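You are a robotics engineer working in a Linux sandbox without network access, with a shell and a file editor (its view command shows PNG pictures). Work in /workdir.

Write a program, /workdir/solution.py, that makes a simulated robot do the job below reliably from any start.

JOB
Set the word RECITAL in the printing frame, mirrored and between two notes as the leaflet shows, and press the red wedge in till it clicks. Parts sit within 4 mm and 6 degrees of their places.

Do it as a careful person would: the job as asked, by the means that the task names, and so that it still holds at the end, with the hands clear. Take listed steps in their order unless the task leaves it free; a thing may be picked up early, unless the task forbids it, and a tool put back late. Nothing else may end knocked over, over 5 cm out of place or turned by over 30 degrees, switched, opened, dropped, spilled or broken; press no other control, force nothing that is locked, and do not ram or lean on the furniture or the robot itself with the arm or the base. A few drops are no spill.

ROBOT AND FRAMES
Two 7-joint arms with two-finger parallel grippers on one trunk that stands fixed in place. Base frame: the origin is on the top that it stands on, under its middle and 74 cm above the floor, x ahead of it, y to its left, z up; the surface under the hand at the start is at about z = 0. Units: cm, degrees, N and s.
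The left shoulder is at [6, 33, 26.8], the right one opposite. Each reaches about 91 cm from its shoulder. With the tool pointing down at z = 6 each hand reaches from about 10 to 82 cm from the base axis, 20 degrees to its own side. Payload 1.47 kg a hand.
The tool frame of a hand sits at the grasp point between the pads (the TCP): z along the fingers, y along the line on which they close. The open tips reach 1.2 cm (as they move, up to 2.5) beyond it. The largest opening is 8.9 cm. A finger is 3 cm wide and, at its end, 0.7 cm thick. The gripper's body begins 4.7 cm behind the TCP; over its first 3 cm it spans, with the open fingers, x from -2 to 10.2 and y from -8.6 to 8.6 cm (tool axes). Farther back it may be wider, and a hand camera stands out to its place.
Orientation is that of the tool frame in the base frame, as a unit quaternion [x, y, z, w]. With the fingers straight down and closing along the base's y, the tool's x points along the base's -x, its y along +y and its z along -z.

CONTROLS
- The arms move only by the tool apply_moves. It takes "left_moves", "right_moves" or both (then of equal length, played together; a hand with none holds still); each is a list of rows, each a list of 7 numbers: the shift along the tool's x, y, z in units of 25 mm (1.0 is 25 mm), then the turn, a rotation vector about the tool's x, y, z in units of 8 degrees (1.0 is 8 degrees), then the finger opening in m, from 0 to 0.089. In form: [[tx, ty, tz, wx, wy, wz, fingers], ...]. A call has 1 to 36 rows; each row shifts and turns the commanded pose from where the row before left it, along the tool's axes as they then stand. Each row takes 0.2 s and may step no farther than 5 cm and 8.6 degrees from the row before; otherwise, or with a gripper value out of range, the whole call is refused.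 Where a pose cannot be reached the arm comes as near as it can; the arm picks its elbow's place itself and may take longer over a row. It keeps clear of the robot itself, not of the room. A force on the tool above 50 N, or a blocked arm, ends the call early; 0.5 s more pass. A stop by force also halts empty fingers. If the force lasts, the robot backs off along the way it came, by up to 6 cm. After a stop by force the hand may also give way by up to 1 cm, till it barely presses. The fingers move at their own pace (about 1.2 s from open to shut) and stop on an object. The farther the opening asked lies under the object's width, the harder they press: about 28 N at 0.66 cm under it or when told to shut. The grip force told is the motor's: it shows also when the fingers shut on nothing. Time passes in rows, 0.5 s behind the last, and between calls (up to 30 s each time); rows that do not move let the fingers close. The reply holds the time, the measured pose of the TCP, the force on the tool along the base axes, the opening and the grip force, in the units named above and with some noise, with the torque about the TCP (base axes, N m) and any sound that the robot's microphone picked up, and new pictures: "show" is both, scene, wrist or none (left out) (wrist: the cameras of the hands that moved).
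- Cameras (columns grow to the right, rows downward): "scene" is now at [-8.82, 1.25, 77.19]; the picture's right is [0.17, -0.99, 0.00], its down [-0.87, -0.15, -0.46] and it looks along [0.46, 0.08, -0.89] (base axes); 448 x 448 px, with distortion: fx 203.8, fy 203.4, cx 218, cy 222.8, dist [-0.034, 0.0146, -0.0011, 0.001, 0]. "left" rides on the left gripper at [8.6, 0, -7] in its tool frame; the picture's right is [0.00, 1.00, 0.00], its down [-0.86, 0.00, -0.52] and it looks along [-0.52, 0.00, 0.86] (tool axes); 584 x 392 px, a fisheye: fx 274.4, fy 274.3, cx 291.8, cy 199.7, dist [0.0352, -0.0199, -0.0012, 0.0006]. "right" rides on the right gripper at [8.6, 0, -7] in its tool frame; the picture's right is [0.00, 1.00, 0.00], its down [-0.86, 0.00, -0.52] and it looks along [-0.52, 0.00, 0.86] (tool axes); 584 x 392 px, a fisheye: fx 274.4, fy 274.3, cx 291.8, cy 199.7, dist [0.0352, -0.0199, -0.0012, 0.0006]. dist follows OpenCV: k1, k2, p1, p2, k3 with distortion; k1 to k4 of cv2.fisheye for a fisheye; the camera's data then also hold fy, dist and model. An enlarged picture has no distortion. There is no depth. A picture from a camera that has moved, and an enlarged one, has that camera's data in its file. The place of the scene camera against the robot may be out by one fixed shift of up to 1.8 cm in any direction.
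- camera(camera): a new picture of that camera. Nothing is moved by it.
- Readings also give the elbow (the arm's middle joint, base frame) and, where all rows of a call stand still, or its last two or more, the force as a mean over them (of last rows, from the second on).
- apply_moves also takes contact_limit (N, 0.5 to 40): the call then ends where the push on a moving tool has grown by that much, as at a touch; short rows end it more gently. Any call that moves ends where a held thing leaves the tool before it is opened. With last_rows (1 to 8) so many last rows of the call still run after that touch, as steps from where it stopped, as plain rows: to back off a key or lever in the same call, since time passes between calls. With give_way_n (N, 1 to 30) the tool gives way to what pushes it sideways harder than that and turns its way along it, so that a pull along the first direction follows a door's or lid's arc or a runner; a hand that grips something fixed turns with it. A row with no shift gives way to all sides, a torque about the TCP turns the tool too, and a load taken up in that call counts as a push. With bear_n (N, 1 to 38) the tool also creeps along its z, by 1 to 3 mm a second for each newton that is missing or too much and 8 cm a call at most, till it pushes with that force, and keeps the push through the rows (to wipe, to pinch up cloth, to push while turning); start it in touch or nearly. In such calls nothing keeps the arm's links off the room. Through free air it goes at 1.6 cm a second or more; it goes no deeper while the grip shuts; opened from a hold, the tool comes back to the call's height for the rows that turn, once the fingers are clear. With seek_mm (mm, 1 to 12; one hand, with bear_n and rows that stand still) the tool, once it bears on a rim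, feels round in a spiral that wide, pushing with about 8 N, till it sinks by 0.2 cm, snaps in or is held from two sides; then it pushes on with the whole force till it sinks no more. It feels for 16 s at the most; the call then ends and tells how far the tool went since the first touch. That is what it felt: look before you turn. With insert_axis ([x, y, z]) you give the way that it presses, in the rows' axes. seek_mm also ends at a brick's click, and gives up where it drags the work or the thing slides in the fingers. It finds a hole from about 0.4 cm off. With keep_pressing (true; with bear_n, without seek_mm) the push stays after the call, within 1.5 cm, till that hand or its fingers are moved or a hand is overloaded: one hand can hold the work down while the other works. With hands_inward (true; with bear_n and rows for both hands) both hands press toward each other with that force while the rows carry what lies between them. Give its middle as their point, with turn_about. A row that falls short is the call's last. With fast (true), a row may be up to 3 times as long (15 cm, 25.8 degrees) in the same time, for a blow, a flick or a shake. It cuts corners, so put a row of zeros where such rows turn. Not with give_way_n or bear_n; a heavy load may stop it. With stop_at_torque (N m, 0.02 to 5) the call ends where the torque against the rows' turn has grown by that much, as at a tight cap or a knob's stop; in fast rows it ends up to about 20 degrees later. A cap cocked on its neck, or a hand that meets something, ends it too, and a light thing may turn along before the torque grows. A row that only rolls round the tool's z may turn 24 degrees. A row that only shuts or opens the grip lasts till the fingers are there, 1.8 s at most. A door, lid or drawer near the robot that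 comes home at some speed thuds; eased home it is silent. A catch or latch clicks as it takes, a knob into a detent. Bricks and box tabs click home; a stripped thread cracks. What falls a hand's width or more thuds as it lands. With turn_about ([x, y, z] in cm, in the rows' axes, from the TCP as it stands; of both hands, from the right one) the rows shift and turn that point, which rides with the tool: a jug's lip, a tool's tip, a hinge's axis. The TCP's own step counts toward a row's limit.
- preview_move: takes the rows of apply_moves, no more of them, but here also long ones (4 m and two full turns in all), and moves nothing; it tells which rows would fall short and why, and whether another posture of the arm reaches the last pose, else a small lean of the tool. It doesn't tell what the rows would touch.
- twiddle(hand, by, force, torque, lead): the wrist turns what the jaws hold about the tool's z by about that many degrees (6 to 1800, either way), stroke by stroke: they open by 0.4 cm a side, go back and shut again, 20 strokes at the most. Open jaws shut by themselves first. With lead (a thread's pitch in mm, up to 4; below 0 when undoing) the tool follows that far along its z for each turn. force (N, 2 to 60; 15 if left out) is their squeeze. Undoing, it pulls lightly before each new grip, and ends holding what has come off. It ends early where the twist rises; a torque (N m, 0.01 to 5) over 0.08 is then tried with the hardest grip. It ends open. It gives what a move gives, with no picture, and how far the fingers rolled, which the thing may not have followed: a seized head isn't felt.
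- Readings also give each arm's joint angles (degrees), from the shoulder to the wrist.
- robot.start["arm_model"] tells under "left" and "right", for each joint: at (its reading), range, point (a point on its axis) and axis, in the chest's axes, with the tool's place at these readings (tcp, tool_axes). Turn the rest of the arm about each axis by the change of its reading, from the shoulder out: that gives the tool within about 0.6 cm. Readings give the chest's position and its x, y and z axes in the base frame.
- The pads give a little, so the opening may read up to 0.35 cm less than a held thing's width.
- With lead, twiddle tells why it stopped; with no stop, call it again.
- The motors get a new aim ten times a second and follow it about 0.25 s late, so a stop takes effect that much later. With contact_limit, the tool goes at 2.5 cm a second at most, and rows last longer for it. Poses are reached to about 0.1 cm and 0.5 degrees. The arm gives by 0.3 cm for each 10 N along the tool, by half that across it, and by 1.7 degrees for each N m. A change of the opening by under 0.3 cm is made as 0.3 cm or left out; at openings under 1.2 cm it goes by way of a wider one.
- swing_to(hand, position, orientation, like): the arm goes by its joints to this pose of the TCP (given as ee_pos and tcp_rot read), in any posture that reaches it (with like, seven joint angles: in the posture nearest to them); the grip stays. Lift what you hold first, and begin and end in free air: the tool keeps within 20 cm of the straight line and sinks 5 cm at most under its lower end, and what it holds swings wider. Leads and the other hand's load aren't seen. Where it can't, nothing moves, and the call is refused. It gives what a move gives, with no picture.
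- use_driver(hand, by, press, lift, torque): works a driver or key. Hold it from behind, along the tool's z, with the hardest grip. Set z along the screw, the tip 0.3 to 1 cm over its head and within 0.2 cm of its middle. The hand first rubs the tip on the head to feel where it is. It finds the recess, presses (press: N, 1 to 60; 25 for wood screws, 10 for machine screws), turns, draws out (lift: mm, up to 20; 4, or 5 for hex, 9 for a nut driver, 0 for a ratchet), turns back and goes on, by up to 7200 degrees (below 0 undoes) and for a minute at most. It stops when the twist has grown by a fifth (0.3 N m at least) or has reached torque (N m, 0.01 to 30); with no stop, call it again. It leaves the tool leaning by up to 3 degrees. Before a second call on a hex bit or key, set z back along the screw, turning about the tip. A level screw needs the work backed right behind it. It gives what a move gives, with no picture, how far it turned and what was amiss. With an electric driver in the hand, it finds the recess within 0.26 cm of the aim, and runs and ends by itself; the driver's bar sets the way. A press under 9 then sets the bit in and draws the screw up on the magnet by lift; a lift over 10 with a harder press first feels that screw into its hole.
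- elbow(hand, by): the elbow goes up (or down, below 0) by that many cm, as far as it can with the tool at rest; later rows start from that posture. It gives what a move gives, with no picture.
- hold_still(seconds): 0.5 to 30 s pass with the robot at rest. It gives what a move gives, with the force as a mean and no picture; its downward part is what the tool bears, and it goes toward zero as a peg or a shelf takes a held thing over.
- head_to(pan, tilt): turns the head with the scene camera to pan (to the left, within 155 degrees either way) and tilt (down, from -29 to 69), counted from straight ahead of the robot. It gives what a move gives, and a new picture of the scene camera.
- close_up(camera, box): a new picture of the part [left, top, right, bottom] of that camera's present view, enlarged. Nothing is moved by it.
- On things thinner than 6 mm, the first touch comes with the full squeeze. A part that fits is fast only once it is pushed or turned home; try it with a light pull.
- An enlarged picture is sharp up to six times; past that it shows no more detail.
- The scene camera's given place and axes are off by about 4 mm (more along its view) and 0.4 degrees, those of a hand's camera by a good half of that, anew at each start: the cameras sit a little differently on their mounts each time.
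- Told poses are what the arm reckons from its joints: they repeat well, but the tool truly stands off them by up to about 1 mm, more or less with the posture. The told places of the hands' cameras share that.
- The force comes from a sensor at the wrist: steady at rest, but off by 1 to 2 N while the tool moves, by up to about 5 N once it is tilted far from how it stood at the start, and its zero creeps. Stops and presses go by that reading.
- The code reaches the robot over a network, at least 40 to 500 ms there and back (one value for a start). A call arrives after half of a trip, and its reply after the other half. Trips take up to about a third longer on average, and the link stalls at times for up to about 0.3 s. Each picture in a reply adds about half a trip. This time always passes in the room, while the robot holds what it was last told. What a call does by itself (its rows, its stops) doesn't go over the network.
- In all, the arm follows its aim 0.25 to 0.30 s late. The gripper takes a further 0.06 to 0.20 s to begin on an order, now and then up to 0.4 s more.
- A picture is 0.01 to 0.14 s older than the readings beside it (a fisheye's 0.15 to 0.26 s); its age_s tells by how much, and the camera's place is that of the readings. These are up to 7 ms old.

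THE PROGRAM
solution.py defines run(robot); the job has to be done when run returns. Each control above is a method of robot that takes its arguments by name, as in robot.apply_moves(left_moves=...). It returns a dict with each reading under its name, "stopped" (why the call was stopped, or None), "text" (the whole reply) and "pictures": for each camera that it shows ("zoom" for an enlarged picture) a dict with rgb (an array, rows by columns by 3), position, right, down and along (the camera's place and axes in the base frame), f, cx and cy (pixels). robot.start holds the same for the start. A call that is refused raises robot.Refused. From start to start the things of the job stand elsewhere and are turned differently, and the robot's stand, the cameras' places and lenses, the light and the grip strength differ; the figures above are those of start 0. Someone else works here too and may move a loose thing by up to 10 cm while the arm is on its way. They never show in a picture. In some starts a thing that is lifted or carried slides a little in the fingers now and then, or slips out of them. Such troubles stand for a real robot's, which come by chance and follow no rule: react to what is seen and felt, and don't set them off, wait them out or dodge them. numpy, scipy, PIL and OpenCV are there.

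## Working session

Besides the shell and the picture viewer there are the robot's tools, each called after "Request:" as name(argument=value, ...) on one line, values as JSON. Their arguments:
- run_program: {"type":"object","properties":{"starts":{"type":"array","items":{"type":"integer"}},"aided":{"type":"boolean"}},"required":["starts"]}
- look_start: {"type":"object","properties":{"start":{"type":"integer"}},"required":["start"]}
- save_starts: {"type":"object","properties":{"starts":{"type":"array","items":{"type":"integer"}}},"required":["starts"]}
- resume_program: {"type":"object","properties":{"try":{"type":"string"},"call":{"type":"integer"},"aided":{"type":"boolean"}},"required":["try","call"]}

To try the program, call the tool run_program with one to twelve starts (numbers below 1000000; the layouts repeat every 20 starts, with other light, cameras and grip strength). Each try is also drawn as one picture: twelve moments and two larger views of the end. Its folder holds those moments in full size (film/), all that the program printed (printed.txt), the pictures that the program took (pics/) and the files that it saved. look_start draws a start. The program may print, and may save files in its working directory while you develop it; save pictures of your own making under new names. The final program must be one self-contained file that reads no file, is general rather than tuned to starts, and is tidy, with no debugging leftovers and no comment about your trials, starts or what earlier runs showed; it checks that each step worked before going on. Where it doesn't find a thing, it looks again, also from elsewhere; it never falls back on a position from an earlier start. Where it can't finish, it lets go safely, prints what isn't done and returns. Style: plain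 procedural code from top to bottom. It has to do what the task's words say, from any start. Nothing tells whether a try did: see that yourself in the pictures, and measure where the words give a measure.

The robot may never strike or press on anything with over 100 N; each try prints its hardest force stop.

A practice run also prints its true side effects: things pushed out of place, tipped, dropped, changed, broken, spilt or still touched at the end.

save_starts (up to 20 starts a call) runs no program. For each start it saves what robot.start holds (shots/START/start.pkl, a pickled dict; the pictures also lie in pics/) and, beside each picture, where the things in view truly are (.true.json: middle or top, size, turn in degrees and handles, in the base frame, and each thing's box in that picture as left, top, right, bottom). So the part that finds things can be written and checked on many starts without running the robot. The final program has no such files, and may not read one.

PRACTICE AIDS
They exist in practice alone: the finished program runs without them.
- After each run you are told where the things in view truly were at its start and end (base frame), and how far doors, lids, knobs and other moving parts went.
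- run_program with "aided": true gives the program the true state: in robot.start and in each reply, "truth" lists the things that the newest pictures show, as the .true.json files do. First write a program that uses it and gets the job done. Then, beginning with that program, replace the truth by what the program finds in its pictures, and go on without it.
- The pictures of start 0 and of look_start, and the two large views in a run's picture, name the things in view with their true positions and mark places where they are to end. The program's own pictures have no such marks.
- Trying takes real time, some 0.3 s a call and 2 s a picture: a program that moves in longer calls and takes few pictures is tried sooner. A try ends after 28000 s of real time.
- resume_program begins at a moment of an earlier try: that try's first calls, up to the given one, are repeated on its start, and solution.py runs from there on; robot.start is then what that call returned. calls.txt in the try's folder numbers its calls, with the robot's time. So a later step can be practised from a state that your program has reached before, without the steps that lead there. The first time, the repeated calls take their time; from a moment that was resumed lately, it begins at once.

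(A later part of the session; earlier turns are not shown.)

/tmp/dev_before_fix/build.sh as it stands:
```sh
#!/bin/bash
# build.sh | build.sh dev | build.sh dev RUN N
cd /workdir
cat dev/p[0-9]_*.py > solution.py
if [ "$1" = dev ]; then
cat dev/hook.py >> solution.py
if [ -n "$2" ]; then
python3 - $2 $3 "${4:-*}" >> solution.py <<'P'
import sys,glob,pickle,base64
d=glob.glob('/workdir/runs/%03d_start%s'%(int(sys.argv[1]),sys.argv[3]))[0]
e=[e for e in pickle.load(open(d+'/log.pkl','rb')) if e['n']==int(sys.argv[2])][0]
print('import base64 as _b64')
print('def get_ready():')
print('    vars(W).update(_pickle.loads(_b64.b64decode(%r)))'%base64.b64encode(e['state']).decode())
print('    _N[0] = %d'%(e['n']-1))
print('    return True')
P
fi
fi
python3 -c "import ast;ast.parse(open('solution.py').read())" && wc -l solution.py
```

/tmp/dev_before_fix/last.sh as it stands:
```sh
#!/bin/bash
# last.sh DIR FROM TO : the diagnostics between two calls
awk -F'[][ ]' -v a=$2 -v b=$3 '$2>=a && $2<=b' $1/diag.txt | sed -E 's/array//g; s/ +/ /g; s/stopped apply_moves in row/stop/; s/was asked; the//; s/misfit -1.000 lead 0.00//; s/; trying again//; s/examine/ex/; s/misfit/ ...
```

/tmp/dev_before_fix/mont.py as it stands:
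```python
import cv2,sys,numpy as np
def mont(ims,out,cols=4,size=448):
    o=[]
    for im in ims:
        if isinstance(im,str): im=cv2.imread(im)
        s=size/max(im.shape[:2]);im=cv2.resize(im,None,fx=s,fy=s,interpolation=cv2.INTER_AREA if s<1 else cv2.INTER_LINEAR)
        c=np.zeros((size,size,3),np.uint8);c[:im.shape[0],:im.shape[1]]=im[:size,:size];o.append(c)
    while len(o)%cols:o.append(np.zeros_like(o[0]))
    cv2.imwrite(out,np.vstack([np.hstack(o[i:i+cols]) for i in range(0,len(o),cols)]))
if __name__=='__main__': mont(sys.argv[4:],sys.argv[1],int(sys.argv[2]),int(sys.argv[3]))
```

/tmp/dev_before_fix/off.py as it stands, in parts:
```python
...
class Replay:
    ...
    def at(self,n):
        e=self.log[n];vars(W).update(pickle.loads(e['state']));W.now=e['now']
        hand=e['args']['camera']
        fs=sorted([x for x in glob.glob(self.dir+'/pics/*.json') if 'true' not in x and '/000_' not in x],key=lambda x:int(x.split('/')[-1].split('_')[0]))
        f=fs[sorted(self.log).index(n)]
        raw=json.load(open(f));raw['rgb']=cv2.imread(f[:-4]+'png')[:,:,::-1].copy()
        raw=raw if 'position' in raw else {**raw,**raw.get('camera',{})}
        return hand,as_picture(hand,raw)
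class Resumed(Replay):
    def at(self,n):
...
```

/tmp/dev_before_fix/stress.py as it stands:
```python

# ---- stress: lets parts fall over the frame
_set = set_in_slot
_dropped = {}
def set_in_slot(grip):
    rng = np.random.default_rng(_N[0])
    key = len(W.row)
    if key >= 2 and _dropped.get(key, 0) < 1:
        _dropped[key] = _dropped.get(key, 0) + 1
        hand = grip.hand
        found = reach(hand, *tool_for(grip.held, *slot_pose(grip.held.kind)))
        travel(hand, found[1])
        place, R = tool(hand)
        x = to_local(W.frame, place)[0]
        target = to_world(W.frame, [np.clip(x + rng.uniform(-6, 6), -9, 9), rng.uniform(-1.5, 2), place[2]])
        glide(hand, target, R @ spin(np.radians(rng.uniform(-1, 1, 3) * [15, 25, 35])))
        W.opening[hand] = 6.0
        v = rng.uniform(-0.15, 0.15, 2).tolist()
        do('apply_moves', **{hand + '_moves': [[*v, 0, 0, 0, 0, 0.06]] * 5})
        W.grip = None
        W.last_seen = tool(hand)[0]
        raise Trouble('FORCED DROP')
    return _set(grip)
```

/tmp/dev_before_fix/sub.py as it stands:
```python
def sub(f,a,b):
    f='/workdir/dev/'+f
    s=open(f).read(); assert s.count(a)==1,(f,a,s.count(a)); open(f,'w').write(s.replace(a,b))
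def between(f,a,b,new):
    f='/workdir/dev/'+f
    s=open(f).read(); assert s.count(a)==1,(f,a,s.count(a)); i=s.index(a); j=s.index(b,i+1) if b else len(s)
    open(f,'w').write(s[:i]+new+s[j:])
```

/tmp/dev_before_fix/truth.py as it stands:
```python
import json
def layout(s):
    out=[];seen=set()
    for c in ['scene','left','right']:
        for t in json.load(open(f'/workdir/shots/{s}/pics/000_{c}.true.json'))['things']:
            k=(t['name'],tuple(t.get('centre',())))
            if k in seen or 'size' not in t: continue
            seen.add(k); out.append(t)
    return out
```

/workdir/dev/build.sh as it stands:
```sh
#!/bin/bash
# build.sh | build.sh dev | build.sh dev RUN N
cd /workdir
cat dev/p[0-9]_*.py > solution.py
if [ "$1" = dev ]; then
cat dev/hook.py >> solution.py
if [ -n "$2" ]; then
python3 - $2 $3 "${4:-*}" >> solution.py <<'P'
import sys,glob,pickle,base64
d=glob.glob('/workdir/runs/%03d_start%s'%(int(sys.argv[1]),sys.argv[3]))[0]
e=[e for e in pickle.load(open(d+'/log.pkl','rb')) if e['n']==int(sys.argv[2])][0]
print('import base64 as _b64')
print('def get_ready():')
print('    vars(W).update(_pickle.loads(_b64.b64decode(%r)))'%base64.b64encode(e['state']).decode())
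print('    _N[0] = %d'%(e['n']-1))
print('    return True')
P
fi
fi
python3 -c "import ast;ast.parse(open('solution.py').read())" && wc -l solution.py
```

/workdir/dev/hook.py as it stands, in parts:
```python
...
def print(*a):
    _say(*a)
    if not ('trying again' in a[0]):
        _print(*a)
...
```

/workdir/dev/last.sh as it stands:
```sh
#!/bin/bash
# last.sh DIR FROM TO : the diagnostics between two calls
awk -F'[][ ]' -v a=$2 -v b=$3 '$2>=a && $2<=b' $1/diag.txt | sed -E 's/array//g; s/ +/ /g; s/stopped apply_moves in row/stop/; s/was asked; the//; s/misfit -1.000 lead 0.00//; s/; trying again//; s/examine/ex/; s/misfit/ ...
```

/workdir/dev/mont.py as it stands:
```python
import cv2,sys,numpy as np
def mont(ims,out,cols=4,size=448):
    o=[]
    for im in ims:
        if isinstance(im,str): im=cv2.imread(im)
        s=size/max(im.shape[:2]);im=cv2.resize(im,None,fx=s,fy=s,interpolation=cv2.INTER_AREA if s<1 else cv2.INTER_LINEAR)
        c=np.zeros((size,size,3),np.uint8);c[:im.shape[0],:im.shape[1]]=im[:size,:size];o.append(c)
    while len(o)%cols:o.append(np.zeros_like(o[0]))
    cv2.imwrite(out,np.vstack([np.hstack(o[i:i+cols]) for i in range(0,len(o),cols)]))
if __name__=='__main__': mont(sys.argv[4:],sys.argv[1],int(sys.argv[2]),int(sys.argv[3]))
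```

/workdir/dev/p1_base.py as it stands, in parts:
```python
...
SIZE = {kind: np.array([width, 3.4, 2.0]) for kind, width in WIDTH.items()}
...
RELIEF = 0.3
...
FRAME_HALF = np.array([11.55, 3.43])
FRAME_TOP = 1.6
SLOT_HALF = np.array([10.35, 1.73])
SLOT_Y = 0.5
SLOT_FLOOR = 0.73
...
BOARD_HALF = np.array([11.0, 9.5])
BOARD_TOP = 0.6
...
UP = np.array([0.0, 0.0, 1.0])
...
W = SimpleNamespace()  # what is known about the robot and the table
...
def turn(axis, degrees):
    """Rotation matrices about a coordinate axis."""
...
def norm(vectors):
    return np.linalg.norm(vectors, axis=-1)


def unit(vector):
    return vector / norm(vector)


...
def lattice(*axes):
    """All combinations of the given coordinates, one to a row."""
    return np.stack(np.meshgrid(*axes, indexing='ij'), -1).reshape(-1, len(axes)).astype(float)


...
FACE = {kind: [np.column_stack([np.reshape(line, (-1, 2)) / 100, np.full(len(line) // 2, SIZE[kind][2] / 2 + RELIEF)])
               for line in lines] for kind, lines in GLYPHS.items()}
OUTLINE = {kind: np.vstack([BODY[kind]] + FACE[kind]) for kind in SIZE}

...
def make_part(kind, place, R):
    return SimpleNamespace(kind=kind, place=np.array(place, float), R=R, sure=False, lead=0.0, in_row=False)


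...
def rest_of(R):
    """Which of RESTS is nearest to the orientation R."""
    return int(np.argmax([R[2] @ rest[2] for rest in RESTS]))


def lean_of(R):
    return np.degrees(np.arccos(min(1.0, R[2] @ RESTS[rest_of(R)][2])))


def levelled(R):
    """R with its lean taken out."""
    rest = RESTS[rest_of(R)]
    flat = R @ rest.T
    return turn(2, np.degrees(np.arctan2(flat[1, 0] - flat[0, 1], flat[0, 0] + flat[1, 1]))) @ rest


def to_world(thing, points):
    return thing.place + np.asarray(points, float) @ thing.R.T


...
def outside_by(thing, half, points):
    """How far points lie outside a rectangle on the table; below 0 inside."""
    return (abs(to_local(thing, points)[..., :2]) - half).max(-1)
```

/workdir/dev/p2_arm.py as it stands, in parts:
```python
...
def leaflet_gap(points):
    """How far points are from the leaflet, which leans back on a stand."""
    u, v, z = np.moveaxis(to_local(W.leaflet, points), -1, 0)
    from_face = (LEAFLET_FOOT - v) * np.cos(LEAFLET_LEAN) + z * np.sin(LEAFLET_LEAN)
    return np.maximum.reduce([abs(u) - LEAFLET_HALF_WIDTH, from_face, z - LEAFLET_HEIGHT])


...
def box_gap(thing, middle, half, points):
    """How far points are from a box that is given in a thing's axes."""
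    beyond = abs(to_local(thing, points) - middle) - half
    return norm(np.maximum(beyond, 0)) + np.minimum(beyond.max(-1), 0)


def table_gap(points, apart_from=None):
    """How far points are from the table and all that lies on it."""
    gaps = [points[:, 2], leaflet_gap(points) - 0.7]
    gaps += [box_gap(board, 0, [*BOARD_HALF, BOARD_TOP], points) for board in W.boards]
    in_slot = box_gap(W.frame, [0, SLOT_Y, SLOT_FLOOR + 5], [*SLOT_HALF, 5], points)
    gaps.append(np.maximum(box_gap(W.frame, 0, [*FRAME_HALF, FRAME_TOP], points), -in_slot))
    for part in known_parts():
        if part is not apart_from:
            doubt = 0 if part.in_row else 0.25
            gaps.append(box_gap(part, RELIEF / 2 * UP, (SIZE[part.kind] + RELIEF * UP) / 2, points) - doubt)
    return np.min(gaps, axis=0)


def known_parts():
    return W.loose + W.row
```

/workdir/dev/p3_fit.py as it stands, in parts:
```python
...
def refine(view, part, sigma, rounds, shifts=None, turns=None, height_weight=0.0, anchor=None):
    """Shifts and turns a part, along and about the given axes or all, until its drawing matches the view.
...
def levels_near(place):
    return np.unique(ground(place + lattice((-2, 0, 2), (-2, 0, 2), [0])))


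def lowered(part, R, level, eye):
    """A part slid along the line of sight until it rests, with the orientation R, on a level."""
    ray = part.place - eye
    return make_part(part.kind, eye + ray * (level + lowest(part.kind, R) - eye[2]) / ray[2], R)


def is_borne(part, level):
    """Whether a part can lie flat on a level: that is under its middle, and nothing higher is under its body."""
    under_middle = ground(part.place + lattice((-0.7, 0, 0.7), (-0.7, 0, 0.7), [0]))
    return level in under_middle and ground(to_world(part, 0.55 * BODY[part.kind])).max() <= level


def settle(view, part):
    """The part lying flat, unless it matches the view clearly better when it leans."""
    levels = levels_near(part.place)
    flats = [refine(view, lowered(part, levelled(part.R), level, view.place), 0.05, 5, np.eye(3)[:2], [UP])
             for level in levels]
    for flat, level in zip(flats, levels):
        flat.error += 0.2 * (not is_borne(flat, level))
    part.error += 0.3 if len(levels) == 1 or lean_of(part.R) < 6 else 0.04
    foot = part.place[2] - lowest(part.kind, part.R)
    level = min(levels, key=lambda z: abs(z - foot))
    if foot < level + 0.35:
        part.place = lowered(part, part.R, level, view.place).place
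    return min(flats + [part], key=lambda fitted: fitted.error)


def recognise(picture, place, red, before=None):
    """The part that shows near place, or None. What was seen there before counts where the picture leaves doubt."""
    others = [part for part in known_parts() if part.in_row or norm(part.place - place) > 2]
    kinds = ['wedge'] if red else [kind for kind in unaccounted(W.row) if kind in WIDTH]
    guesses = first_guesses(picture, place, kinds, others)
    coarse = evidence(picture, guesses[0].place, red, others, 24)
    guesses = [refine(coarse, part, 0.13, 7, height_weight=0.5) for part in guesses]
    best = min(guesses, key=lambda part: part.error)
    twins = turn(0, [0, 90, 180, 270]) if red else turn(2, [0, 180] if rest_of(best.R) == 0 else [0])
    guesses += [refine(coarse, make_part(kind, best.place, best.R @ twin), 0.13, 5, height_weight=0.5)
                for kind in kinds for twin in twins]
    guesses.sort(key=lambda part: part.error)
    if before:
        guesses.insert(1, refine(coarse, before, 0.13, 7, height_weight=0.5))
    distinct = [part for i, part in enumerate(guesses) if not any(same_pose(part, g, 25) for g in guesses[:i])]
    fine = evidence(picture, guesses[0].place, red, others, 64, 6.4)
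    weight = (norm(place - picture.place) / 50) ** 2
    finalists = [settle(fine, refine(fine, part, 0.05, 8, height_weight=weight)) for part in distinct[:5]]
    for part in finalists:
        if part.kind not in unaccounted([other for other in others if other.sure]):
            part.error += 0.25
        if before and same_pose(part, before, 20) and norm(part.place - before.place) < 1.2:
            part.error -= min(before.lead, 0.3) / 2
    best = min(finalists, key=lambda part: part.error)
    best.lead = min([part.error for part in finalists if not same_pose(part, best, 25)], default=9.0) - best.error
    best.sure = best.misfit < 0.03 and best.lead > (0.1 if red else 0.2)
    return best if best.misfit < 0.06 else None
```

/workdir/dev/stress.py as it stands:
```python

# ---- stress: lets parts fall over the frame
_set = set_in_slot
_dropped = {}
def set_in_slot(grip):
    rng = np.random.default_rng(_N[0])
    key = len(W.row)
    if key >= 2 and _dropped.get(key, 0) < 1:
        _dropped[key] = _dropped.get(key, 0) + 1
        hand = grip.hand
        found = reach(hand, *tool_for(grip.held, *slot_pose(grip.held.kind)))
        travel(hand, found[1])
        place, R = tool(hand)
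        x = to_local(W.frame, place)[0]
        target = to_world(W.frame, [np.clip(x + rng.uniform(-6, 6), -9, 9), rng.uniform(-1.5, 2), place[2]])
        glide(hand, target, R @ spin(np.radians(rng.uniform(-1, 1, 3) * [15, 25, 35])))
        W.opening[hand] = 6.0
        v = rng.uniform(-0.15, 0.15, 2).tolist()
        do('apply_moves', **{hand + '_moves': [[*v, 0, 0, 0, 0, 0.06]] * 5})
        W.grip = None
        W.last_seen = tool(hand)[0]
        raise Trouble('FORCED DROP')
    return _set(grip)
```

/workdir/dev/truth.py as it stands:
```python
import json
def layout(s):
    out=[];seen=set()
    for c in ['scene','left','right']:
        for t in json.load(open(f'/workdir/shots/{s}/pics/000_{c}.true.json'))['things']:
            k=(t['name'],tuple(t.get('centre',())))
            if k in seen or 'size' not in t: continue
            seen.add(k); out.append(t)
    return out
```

```bash
cd /workdir; cat > /tmp/a.py <<'P'
exec(open('/workdir/dev/off.py').read())
r=Replay(19,'44')
for n,pl in [(412,[39,-2.63,1.8]),(418,[36.49,-3.28,3.71]),(423,[36.04,-2.81,5.17]),(426,[36.56,-3.4,5.03]),(431,[36.78,-3.31,4.23]),(475,[36.45,-2.99,3.53]),(589,[36.82,-3.4,3.63]),(596,[36.97,-3.52,3.23])]:
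    hand,pic=r.at(n)
    p=recognise(pic,np.array(pl),False)
    print(n,p and (p.kind,p.place,rest_of(p.R),'%.0f %.3f %.2f'%(lean_of(p.R),p.misfit,p.lead),p.sure), [q.kind+'?'*(not q.sure) for q in W.loose])
P
python3 /tmp/a.py; dev/last.sh runs/019_start42 0 9999 200 | grep -n -A25 "FORCED" | tail -45
```

```text
412 ('note', array([35.73, -2.38,  4.73]), 3, '0 0.045 0.08', np.False_) ['R', 'note', 'F', 'C', 'E', 'wedge']
418 ('I', array([36.72, -3.27,  3.63]), 1, '0 0.003 0.35', np.True_) ['R', 'note', 'F', 'C', 'E', 'wedge']
423 ('note', array([36.63, -3.57,  5.1 ]), 3, '28 0.011 0.03', np.False_) ['R', 'note', 'F', 'C', 'E', 'wedge']
426 ('I', array([36.58, -3.19,  3.63]), 1, '0 0.008 0.26', np.True_) ['R', 'note', 'F', 'C', 'E', 'wedge']
431 ('I', array([37.01, -2.87,  5.08]), 4, '38 0.010 0.03', np.False_) ['R', 'note', 'F', 'C', 'E', 'wedge']
475 ('I', array([36.25, -3.69,  3.64]), 4, '42 0.004 0.00', np.False_) ['R', 'note', 'F', 'C', 'E', 'wedge']
589 ('I', array([36.67, -3.22,  3.63]), 1, '0 0.009 0.02', np.False_) ['R', 'note', 'F', 'C', 'E', 'wedge']
596 None ['R', 'note', 'F', 'C', 'E', 'wedge']
119-[421 827] ex r [28.7 8.86 1.3 ] d12 -> E [28.8 8.97 1.15] yaw 169.4 rest 5 lean 0.0 mf 0.003 lead 0.07 TRUE [28.7, 8.9, 1.2] yaw 170.0 tilt 180
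120-[426 837] ex l [28.8 8.97 1.3 ] d12 -> E [28.7 8.94 1.15] yaw 169.5 rest 5 lean 0.0 mf 0.013 lead 0.10 TRUE [28.7, 8.9, 1.2] yaw 170.0 tilt 180
121-[426 837] plan E ('left', 'rest1', 'cost 8.0 tilt -25', ([ 30., 3., 9., 134., 12., 66., 21.]))
122-[430 845] ex l [28.7 8.94 1.3 ] d10 -> E [28.69 8.87 1.15] yaw 170.7 rest 5 lean 0.0 mf 0.009 lead 0.08 TRUE [28.7, 8.9, 1.2] yaw 170.0 tilt 180
123-[430 845] plan E ('left', 'rest1', 'cost 7.4 tilt -30', ([ 24., 7., 13., 130., 13., 71., 21.]))
124-[442 871] stop 9 (left hand):  c [39.11, 27.28, 3.12] [-0.5, 0.0, 0.8]
125-[444 878] plan E ('left', 'rest0', 'cost 8.4 tilt -35', ([ 27., -12., 7., 155., -46., 50., -51.]))
126-[448 884] ex l [38. 25.46 1.7 ] d9 -> E [37.97 25.23 1.7 ] yaw -120.4 rest 1 lean 0.0 mf 0.006 lead 0.88 TRUE [38.0, 25.3, 1.7] yaw -70.0 tilt 90
127-[448 884] plan E ('left', 'rest0', 'cost 7.0 tilt -35', ([ 28., -12., 6., 155., -46., 50., -51.]))
128-[460 908] stop 10 (left hand):  [39.03, 27.14, 3.31] [-0.8, 0.0, 1.4]
129-[462 914] plan E ('right', 'set', 'cost 9.8 tilt 0', ([54., 45., 12., 72., -9., 64., 6.]))
130-[470 930] ex r [38. 25.46 1.6 ] d10 -> E [37.81 25.14 1.75] yaw -119.8 rest 0 lean 0.0 mf 0.002 lead 0.88 TRUE [37.9, 25.2, 1.8] yaw -120.0 tilt 0
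131-[470 930] plan E ('right', 'set', 'cost 8.8 tilt 0', ([53., 44., 12., 73., -9., 64., 6.]))
132-[479 949] frame (([29.78, -2.65]), '179.14') TRUE [30.8, -2.7, 0.8] yaw 179.0 tilt 0
133-[480 949] held True [0.56 0.01 2.44] [0. 0.46 0. ] planned [ 0.6 -0. 2.46] width 3.40 E [27.35 -3.2 8.85] yaw 179.2 rest 0 lean 0.5  TRUE [27.5, -3.2, 8.9] yaw 179.0 tilt 0
134-[484 956] stop 5 (right hand):  [25.96, -3.01, 4.95] [0.2, 0.2, 0.7]
135-[487 963] lowered True [ 0.92 0.04 -0.01] z 4.17 [-0.1, -0.4, 2.5]
136-[491 970] in slot (([-0.01, 0.04, 0.06]), ([-0.18, 1.37, -0. ])) E [27.42 -3.15 1.94] yaw 179.1 rest 0 lean 1.4 mf 0.002 lead 0.00 TRUE [27.4, -3.2, 1.9] yaw 179.0 tilt 0
--
140:[506 1003] setting the R: FORCED DROP
141-[513 1013] ex l [24.2 -3.54 1.8 ] d26 -> E [24.44 -3.26 2.42] yaw -161.1 rest 5 lean 29.1 mf 0.009 lead 0.01 TRUE [27.4, -3.2, 1.9] yaw 179.0 tilt 0
142-[516 1020] ex l [24.51 -3.27 2.55] d12 -> E [24.52 -3.42 2.34] yaw -5.7 rest 5 lean 19.7 mf 0.006 lead 0.00 TRUE [27.4, -3.2, 1.9] yaw 179.0 tilt 0
143-[522 1034] ex r [24.53 -3.37 2.48] d12 -> E [24.53 -3. 1.88] yaw -2.7 rest 5 lean 0.0 mf 0.019 lead 0.07 TRUE [27.4, -3.2, 1.9] yaw 179.0 tilt 0
144-[525 1040] ex r [24.53 -3. 2.03] d12 -> E [25.04 -3.44 3.24] yaw -4.8 rest 5 lean 19.2 mf 0.015 lead 0.05 TRUE [27.4, -3.2, 1.9] yaw 179.0 tilt 0
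145-[528 1046] ex r [25.02 -3.39 3.38] d12 -> E [24.7 -2.92 3.32] yaw -5.6 rest 5 lean 27.1 mf 0.016 lead 0.11 TRUE [27.4, -3.2, 1.9] yaw 179.0 tilt 0
146-[537 1062] ex l [24.71 -2.85 3.46] d12 -> L [24.66 -3. 1.95] yaw -4.3 rest 1 lean 7.0 mf 0.004 lead 0.07 TRUE [38.4, -3.3, 1.9] yaw 179.0 tilt 0
147-[540 1068] ex l [24.51 -2.99 1.96] d12 -> E [24.81 -3.49 3.18] yaw 175.7 rest 2 lean 16.7 mf 0.012 lead 0.01 TRUE [27.4, -3.2, 1.9] yaw 179.0 tilt 0
148-[546 1080] ex r [24.96 -3.51 3.18] d12 -> E [24.55 -2.81 3.67] yaw 167.7 rest 2 lean 35.2 mf 0.014 lead 0.13 TRUE [27.4, -3.2, 1.9] yaw 179.0 tilt 0
149-[549 1086] ex r [24.69 -2.84 3.63] d12 -> F [23.54 -3.07 3.88] yaw -178.1 rest 1 lean 26.1 mf 0.014 lead 0.02 TRUE [33.3, 16.2, 1.8] yaw -89.0 tilt 0
150-[555 1098] ex r [23.68 -3.07 3.94] d12 -> F [23.61 -3.31 3.58] yaw -179.6 rest 1 lean 25.0 mf 0.016 lead 0.03 TRUE [33.3, 16.2, 1.8] yaw -89.0 tilt 0
151-[561 1110] ex l [23.75 -3.31 3.63] d12 -> F [24.39 -4.77 4.66] yaw 177.8 rest 5 lean 19.8 mf 0.016 lead 0.02 TRUE [33.3, 16.2, 1.8] yaw -89.0 tilt 0
152-[566 1119] ex r [24.42 -4.73 4.8 ] d12 -> L [24.73 -3.41 3. ] yaw 174.6 rest 2 lean 14.7 mf 0.024 lead 0.00 TRUE [38.4, -3.3, 1.9] yaw 179.0 tilt 0
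153-[569 1125] ex r [24.88 -3.43 3. ] d12 -> F [24.7 -3.09 2.99] yaw -5.1 rest 2 lean 17.9 mf 0.005 lead 0.01 TRUE [33.3, 16.2, 1.8] yaw -89.0 tilt 0
154-[573 1133] REFUSED swing_to it found no way there; nothing moved [ 57.28 -4.18 33.79 116.78 2.53 66.72 -45. ]
155-[576 1138] REFUSED swing_to it found no way there; nothing moved [ 57.28 -4.18 33.79 116.78 2.53 66.72 -45. ]
156-[579 1142] REFUSED swing_to it found no way there; nothing moved [ 57.28 -4.18 33.79 116.78 2.53 66.72 -45. ]
157-[585 1152] ex l [24.55 -3.08 2.99] d12 -> E [24.7 -3.28 2.97] yaw 159.3 rest 2 lean 15.2 mf 0.026 lead 0.00 TRUE [27.4, -3.2, 1.9] yaw 179.0 tilt 0
158-[591 1164] ex r [24.84 -3.33 3. ] d12 -> R [24.71 -3.37 2.48] yaw -4.6 rest 1 lean 21.9 mf 0.004 lead 0.00 TRUE [24.6, -3.4, 2.4] yaw 85.0 tilt 90
159-[594 1172] ex r [24.56 -3.36 2.48] d12 -> R [24.69 -3.29 2.41] yaw -4.0 rest 1 lean 17.0 mf 0.002 lead 0.11 TRUE [24.6, -3.4, 2.4] yaw 85.0 tilt 90
160-[601 1185] ex l [24.54 -3.28 2.4 ] d12 -> L [24.57 -3.42 2.58] yaw -5.2 rest 1 lean 16.5 mf 0.021 lead 0.01 TRUE [38.4, -3.3, 1.9] yaw 179.0 tilt 0
161-[644 1270] ex r [24.43 -3.41 2.58] d12 -> E [24.73 -3.27 2.95] yaw 159.0 rest 2 lean 12.9 mf 0.023 lead 0.00 TRUE [27.4, -3.2, 1.9] yaw 179.0 tilt 0
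162-[647 1276] ex r [24.87 -3.32 2.98] d12 -> F [24.73 -3.08 3.03] yaw -4.2 rest 2 lean 18.6 mf 0.001 lead 0.02 TRUE [33.3, 16.2, 1.8] yaw -89.0 tilt 0
163-[650 1282] ex r [24.58 -3.07 3.02] d12 -> F [24.26 -3.23 2.99] yaw -5.1 rest 2 lean 18.0 mf 0.009 lead 0.07 TRUE [33.3, 16.2, 1.8] yaw -89.0 tilt 0
164-[657 1297] ex l [24.11 -3.22 2.99] d12 -> L [24.5 -2.9 1.73] yaw 178.6 rest 1 lean 0.0 mf 0.024 lead 0.00 TRUE [38.4, -3.3, 1.9] yaw 179.0 tilt 0
165-[666 1315] ex r [24.65 -2.9 1.73] d12 -> A [24.06 -3.32 2.63] yaw -177.7 rest 2 lean 27.2 mf 0.013 lead 0.01 TRUE [36.0, -3.3, 1.9] yaw 179.0 tilt 0
```

```bash
cd /workdir; cat > /tmp/a.py <<'P'
exec(open('/workdir/dev/off.py').read())
r=Replay(19,'42')
for n,pl in [(513,[24.2,-3.54,1.8]),(516,[24.51,-3.27,2.55]),(522,[24.53,-3.37,2.48]),(525,[24.53,-3,2.03]),(528,[25.02,-3.39,3.38]),(537,[24.71,-2.85,3.46]),(546,[24.96,-3.51,3.18]),(555,[23.68,-3.07,3.94]),(594,[24.56,-3.36,2.48])]:
    hand,pic=r.at(n)
    p=recognise(pic,np.array(pl),False)
    print(n,p and (p.kind,p.place,rest_of(p.R),'%.0f %.3f %.2f'%(lean_of(p.R),p.misfit,p.lead),p.sure), [q.kind+'?'*(not q.sure) for q in W.loose])
P
python3 /tmp/a.py; python3 dev/t2.py 0 11 | cut -c1-250
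```

```text
513 ('R', array([24.29, -3.25,  2.97]), 5, '32 0.009 0.01', np.False_) ['F', 'note', 'wedge']
516 ('R', array([24.57, -3.39,  2.38]), 1, '17 0.003 0.11', np.False_) ['F', 'note', 'wedge']
522 ('note', array([24.59, -2.76,  1.78]), 1, '10 0.022 0.09', np.False_) ['F', 'note', 'wedge']
525 ('R', array([25.  , -3.33,  3.05]), 2, '8 0.019 0.01', np.False_) ['F', 'note', 'wedge']
528 ('note', array([24.59, -3.15,  2.97]), 2, '18 0.004 0.00', np.False_) ['F', 'note', 'wedge']
537 ('note', array([24.29, -4.57,  4.59]), 5, '13 0.015 0.01', np.False_) ['F', 'note', 'wedge']
546 ('note', array([24.61, -3.15,  2.98]), 2, '18 0.003 0.01', np.False_) ['F', 'note', 'wedge']
555 ('note', array([23.72, -3.3 ,  3.59]), 5, '13 0.009 0.00', np.False_) ['F', 'note', 'wedge']
594 ('note', array([23.88, -3.24,  3.29]), 5, '18 0.007 0.00', np.False_) ['F', 'note', 'wedge']
layout 0 [22.4  5.3  0. ]
   note 0.0s [36.5 28.7]  | l set c10.4 tilt0 q[  9 -21  -3 159  -1  42 -60] r1 slot [ 37 -27   7 163   5  44 111] r1
   L 0.0s [ 18.5 -11.8]  | l set c10.3 tilt0 q[ 53   7  20 128  -3  44 -18] r1 slot [ 34 -26  14 162   9  43 111] r1
   A 0.0s [37.9 22.9]  | l set c9.1 tilt0 q[ 18 -14   0 153   0  41 -27] r1 slot [ 48 -23   3 160   1  42 -60] r1
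   T 0.1s [19.8 36.3]  | r set c14.4 tilt0 q[ 67  61  29  45 -26  77  66] r3 slot [ 57   3   9 133   0  42  -3] r3
   I 0.1s [38.3 37.4]  | l set c9.4 tilt0 q[ -8 -15   3 154   1  41 -63] r1 slot [ 49 -16  10 154   4  41 -54] r1
   C 0.1s [ 40.  -18.3]  | r set c9.6 tilt0 q[ 23  -7   0 146   0  41 126] r1 slot [ 32  -3  33 140   2  41  -6] r1
   E 0.0s [ 20.  -20.8]  | l set c13.7 tilt0 q[ 61  23  16 107  -8  50  12] r1 slot [ 17 -16  47 149  18  43 120] r1
   R 0.0s [21.9 24.4]  | r set c10.7 tilt0 q[65 30 11 95 -6 54 18] r1 slot [ 34 -12  31 149   9  41 -12] r1
   note 0.0s [ 28.7 -16.3]  | l set c10.2 tilt0 q[ 46  21  19 110  -9  49 -36] r1 slot [ 61  -5   7 144   1  41 138] r1
   wedge 1.4s [ 26.9 -23.8]  | r CARRY c5.9 tilt-18 q[ 20 -21  -1 157   5  61  15] r1 stage [ 32.  -18.7   1.4] r1 | l flip c7.9 tilt-25 q[ 66  32   7  93 -31  64 -60] r1 stage [36.  15.3  1.7] r2 | l set c8.5 tilt0 q[ 16 -12  14 151   4  41 -63] r1 
layout 11 [27.2 -3.5  0. ]
   note 0.0s [29.4 27.4]  | l set c11.1 tilt0 q[ 12 -36   0 169   0  47  -3] r1 slot [ 62   7   7 128  -1  44 126] r1
   L 0.0s [ 26.6 -26.1]  | l set c9.8 tilt0 q[64 36  8 85 -6 58 66] r1 slot [ 44   6  23 130  -3  43 -54] r1
   A 0.1s [43.8 18.2]  | r set c9.4 tilt0 q[48 39  6 80 -4 60 45] r1 slot [ 40 -20  15 157   8  42  -6] r1
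   T 0.0s [16.8 21.1]  | r set c11.6 tilt0 q[ 66  23  13 106  -6  50  96] r1 slot [ 54 -13   0 152   0  41   0] r1
   I 0.1s [30.4 12.6]  | r set c9.3 tilt0 q[ 52  16   8 116  -3  47 111] r1 slot [ 54  -8   0 147   0  41   0] r1
   C 0.0s [ 39.2 -21.5]  | l set c12.1 tilt0 q[51 38  9 81 -7 59 45] r1 slot [ -6  -2  64 138   2  42 -69] r1
   E 0.0s [ 33.1 -41. ]  | r set c9.1 tilt0 q[-14 -26   0 162   0  43 -54] r1 slot [ 53  -2   1 140   0  41   0] r1
   R 0.0s [22.2 11.5]  | r set c9.0 tilt0 q[ 50  10  19 125  -4  44  93] r1 slot [ 57   1  -2 136   0  42   0] r1
   note 0.7s [ 44.5 -29.2]  | r CARRY c7.8 tilt0 q[ 18  -5 -13 143  -1  41 -87] r1 stage [ 34.  -21.5   1.6] r1 | l set c9.0 tilt0 q[56 32  7 91 -5 55  6] r1 slot [ 31  -4  17 143   2  41 -78] r1
   wedge 1.3s [ 28.7 -32.9]  | r CARRY c5.8 tilt-18 q[  2 -21   2 157  -4  61 -12] r1 stage [ 34.  -21.5   1.4] r1 | l flip c8.2 tilt-25 q[ 67  38   6  83 -30  67 -63] r1 stage [36.  26.5  2.3] r2 | l set c8.7 tilt0 q[ 11 -21   0 158   0  42  72] r1 
```

```bash
cd /workdir; cat > dev/ev.py <<'P'
exec(open('/workdir/dev/off.py').read())
import re,os
KN={'music':'note','red':'wedge'}
def cases(dirs):
    for d in dirs:
        m=re.match(r'.*/(\d+)_start(\d+)',d);r=Replay(int(m[1]),m[2])
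        for line in open(d+'/diag.txt'):
            m=re.match(r'\[(\d+) \d+\] examine \w \[([^\]]*)\]',line)
            if not m: continue
            n=int(m[1]);pl=np.array(m[2].split(),float)
            if n not in r.log: continue
            e=r.log[n];vars(W).update(pickle.loads(e['state']))
            ts=[]
            for t in e['now'].get('truth') or []:
                nm=t['name'].split();k=KN.get(nm[0]) or (nm[1].upper() if nm[0]=='letter' else None)
                if k and all(norm(p.place-t['centre'])>0.7 for p in W.row): ts.append((norm((np.array(t['centre'])-pl)[:2]),k,t))
            if not ts: continue
            dd,k,t=min(ts,key=lambda x:x[0])
            if dd<3: yield d,r,n,pl,k,t
if __name__=='__main__':
    mode=sys.argv[1];out=[]
    for d,r,n,pl,k,t in cases(sys.argv[2:]):
        c=np.array(t['centre'])
        hard=outside_by(W.frame,FRAME_HALF,c)<1.5 or 4<t['tilt']%90<86
        if (mode=='hard')!=bool(hard): continue
        hand,pic=r.at(n);t0=time.time()
        p=recognise(pic,pl,k=='wedge')
        if p is None: res='none'
        else:
            cc=p.place+(0.15*p.R[:,2] if k!='wedge' else 0);tilt=np.degrees(np.arccos(np.clip(p.R[2,2],-1,1)))
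            res='kind' if p.kind!=k else 'pose' if norm(cc-c)>0.45 or abs(tilt-t['tilt'])>12 else 'ok'
        out.append(res+('!' if p and p.sure else ''))
        if '-v' in os.environ.get('V','') and res!='ok': print(d[-7:],n,k,c,t['tilt'],'d%.0f'%norm(pic.place-c),res,p and (p.kind,p.place,rest_of(p.R),'%.0f %.3f %.2f'%(lean_of(p.R),p.misfit,p.lead)),flush=True)
    import collections;print(sorted(collections.Counter(out).items()))
P
(time python3 dev/ev.py hard runs/019_start41 runs/019_start42 runs/019_start44) > /tmp/h1.txt 2>&1 &
(time python3 dev/ev.py hard runs/019_start46 runs/019_start51 runs/019_start53 runs/018* runs/017*) > /tmp/h2.txt 2>&1; wait; cat /tmp/h1.txt /tmp/h2.txt
```

```text
[('kind', 32), ('kind!', 3), ('none', 3), ('ok', 19), ('ok!', 24), ('pose', 20), ('pose!', 1)]

real	3m10.758s
user	3m12.908s
sys	0m0.391s
[('kind', 1), ('none', 2), ('ok', 36), ('ok!', 64), ('pose', 3), ('pose!', 5)]

real	3m7.087s
user	3m3.490s
sys	0m0.355s
```

```bash
cd /workdir; cp -r dev /tmp/dev_fix1; cat > /tmp/e.py <<'P'
import sys; sys.path.insert(0,'/workdir/dev')
from sub import *
between('p2_arm.py','def table_gap(','def known_parts','''def ground_gap(points, parts, doubt=0.0):
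    """How far points are from the table, what stands on it, and some parts. Loose ones count as larger by doubt."""
    gaps = [points[..., 2], leaflet_gap(points) - 0.7]
    gaps += [box_gap(board, 0, [*BOARD_HALF, BOARD_TOP], points) for board in W.boards]
    in_slot = box_gap(W.frame, [0, SLOT_Y, SLOT_FLOOR + 5], [*SLOT_HALF, 5], points)
    gaps.append(np.maximum(box_gap(W.frame, 0, [*FRAME_HALF, FRAME_TOP], points), -in_slot))
    for part in parts:
        gap = box_gap(part, RELIEF / 2 * UP, (SIZE[part.kind] + RELIEF * UP) / 2, points)
        gaps.append(gap if part.in_row else gap - doubt)
    return np.min(gaps, axis=0)


def table_gap(points, apart_from=None):
    """How far points are from the table and all that lies on it."""
    return ground_gap(points, [part for part in known_parts() if part is not apart_from], 0.25)


''')
sub('p1_base.py','''OUTLINE = {''','''CUBE = lattice(*[np.linspace(-0.5, 0.5, 7)] * 3)
SKIN = {kind: np.vstack([CUBE[abs(CUBE).max(1) == 0.5] * SIZE[kind]] + FACE[kind]) for kind in SIZE}
OUTLINE = {''')
between('p3_fit.py','def settle(','def recognise','''def propped(view, part, others):
    """A leaning part, slid along the line of sight until it touches its surroundings.

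    Its error grows where it then could not stay so, with all that it touches on one side of its middle.
    """
    slides = np.linspace(-2, 2, 41)
    shifts = np.outer(slides, unit(part.place - view.place))
    near = [other for other in others if norm(other.place - part.place) < 7]
    gaps = ground_gap(to_world(part, SKIN[part.kind]) + shifts[:, None], near).min(1)
    slid = make_part(part.kind, part.place + shifts[(abs(gaps + 0.05) + 0.1 * abs(slides)).argmin()], part.R)
    part = refine(view, slid, 0.05, 3, view.axes[:2])
    gaps = ground_gap(to_world(part, SKIN[part.kind]), near)
    touching = SKIN[part.kind][gaps < gaps.min() + 0.25] @ part.R.T
    overhang = (touching @ turn(2, range(0, 360, 15))[:, 0].T).min(0).max()
    part.error += 0.04 + np.clip(0.4 * overhang, 0, 0.26) + np.clip(abs(gaps.min()) - 0.2, 0, 0.3)
    return part


def settle(view, part, others):
    """The part lying flat, unless it matches the view clearly better when it leans on something."""
    levels = levels_near(part.place)
    flats = [refine(view, lowered(part, levelled(part.R), level, view.place), 0.05, 5, np.eye(3)[:2], [UP])
             for level in levels]
    for flat, level in zip(flats, levels):
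        flat.error += 0.2 * (not is_borne(flat, level))
    leaning = propped(view, part, others)
    leaning.error += 0.26 * (lean_of(leaning.R) < 6)
    return min(flats + [leaning], key=lambda fitted: fitted.error)


''')
sub('p3_fit.py','height_weight=weight)) for part','height_weight=weight), others) for part')
P
python3 /tmp/e.py
(time python3 dev/ev.py hard runs/019_start41 runs/019_start42 runs/019_start44) > /tmp/h1.txt 2>&1 &
(time V=-v python3 dev/ev.py hard runs/019_start46 runs/019_start51 runs/019_start53 runs/018* runs/017*) > /tmp/h2.txt 2>&1; wait; cat /tmp/h1.txt /tmp/h2.txt
```

```text
[('kind', 35), ('kind!', 4), ('none', 5), ('ok', 17), ('ok!', 29), ('pose', 11), ('pose!', 1)]

real	3m33.943s
user	3m37.550s
sys	0m0.342s
start46 28 wedge [ 28.2 -22.8   1.3] 75 d56 pose ('wedge', array([ 28.03, -23.04,   1.4 ]), 1, '0 0.024 0.01')
start46 254 wedge [ 28.2 -22.8   1.3] 75 d22 pose ('wedge', array([ 28.19, -22.9 ,   1.41]), 1, '16 0.008 0.01')
start46 264 wedge [ 28.2 -22.8   1.3] 75 d22 pose ('wedge', array([ 28.23, -22.75,   1.32]), 2, '17 0.013 0.01')
start46 271 wedge [ 28.2 -22.8   1.3] 75 d22 pose ('wedge', array([ 28.35, -23.01,   1.46]), 2, '20 0.003 0.11')
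start46 490 wedge [ 28.2 -22.7   1.3] 75 d22 pose ('wedge', array([ 28.19, -22.86,   1.45]), 2, '16 0.007 0.02')
start46 500 wedge [ 28.2 -22.7   1.3] 75 d22 pose ('wedge', array([ 28.22, -22.76,   1.34]), 1, '17 0.012 0.01')
start46 507 wedge [ 28.2 -22.7   1.3] 75 d22 pose ('wedge', array([ 28.35, -23.01,   1.47]), 1, '20 0.003 0.23')
start46 701 wedge [ 28.1 -22.6   1.3] 74 d22 pose ('wedge', array([ 28.18, -22.71,   1.38]), 1, '17 0.008 0.07')
start51 173 A [24.8 -6.6  2.6] 96 d22 kind ('T', array([24.63, -6.59,  2.46]), 2, '12 0.020 0.21')
start51 184 A [24.8 -6.6  2.6] 96 d16 pose ('A', array([24.69, -6.55,  2.59]), 2, '19 0.010 0.33')
start13 27 note [ 45.2 -23.8   1.5] 12 d62 pose ('note', array([ 45.04, -23.25,   1.43]), 0, '15 0.012 0.36')
start16 28 wedge [ 27.4 -19.9   1.3] 101 d54 pose ('wedge', array([ 27.06, -19.66,   2.2 ]), 3, '29 0.009 0.16')
start17 21 A [30.7 30.8  1.6] 15 d55 pose ('A', array([30.39, 31.14,  1.4 ]), 0, '15 0.009 1.50')
start18 20 L [ 18.2 -16.5   1.6] 18 d52 none None
start18 29 wedge [ 24.3 -15.7   1.2] 81 d52 pose ('wedge', array([ 24.2 , -15.5 ,   1.38]), 1, '22 0.004 0.14')
start18 92 L [ 18.2 -16.5   1.6] 18 d18 none None
start28 18 R [17.9 35.3  1.6] 20 d56 pose ('R', array([17.99, 34.83,  1.65]), 0, '23 0.020 1.23')
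_start3 23 L [ 33.3 -21.1   1.5] 14 d56 pose ('L', array([ 33.05, -21.6 ,   1.4 ]), 0, '15 0.012 0.54')
_start6 28 wedge [ 28.2 -22.7   1.3] 75 d56 pose ('wedge', array([ 28.36, -22.81,   1.52]), 1, '9 0.001 0.02')
_start6 425 wedge [ 28.1 -22.6   1.3] 74 d22 pose ('wedge', array([ 28.1 , -22.58,   1.4 ]), 1, '0 0.005 0.02')
_start6 439 wedge [ 28.1 -22.6   1.3] 74 d22 pose ('wedge', array([ 28.21, -22.9 ,   1.47]), 1, '20 0.003 0.00')
_start6 443 wedge [ 28.1 -22.6   1.3] 74 d17 pose ('wedge', array([ 28.23, -22.83,   1.49]), 1, '22 0.004 0.05')
[('kind!', 1), ('none', 2), ('ok', 20), ('ok!', 69), ('pose', 10), ('pose!', 9)]

real	3m27.911s
user	3m24.076s
sys	0m0.383s
```

```bash
cd /workdir; cp /tmp/dev_fix1/p[0-9]_*.py dev/; dev/build.sh dev; cat dev/stress.py >> solution.py
```

```text
1730 solution.py
```

Request:
run_program(starts=[51], aided=true)

```text
start 51: the program ran to its end; ended at 1196 s after 822 calls; force stops 0; side effects: none; picture: runs/020_start51/film.png
truly, at the start (base frame, cm): printing frame middle [27.2, -3.5, 0.8], turned 55.0 degrees; music note block middle [29.4, 27.4, 1.8], turned -16.0 degrees; letter l block middle [26.6, -26.1, 1.8], turned 171.0 degrees; letter a block middle [43.8, 18.2, 1.8], turned 11.0 degrees; letter t block middle [16.9, 21.1, 1.2], turned -13.0 degrees; letter i block middle [30.4, 12.6, 1.8], turned -48.0 degrees; letter c block middle [39.2, -21.5, 1.8], turned 162.0 degrees; letter e block middle [33.1, -41.0, 1.2], turned 39.0 degrees; letter r block middle [22.2, 11.5, 1.6], turned -20.0 degrees; music note block middle [44.5, -29.2, 1.8], turned -176.0 degrees; red locking wedge middle [28.7, -32.9, 1.4], turned -161.0 degrees; second type board middle [34.4, -27.2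, 0.3], turned -87.0 degrees; type setting leaflet middle [59.4, -4.6, 13.3], turned -93.0 degrees; letter f block middle [33.8, 16.8, 1.8], turned -87.0 degrees; first type board middle [33.5, 20.8, 0.3], turned -87.0 degrees; blue paint bottle middle [68.0, 23.1, 7.8], turned -68.0 degrees
truly, at the end (base frame, cm): printing frame middle [27.2, -3.5, 0.8], turned 55.0 degrees; music note block middle [31.2, 3.1, 1.9], turned 55.0 degrees; letter l block middle [22.4, -9.5, 1.9], turned 55.0 degrees; letter a block middle [23.8, -7.5, 1.9], turned 55.0 degrees; letter t block middle [25.3, -5.3, 1.9], turned 55.0 degrees; letter i block middle [26.4, -3.7, 1.9], turned 55.0 degrees; letter c block middle [27.4, -2.3, 1.9], turned 55.0 degrees; letter e block middle [28.7, -0.5, 1.9], turned 55.0 degrees; letter r block middle [30.0, 1.4, 1.9], turned 55.0 degrees; music note block middle [21.4, -11.0, 1.9], turned 55.0 degrees; red locking wedge middle [32.2, 4.6, 2.4], turned -125.0 degrees
Done: the row is set and the wedge has clicked.
```

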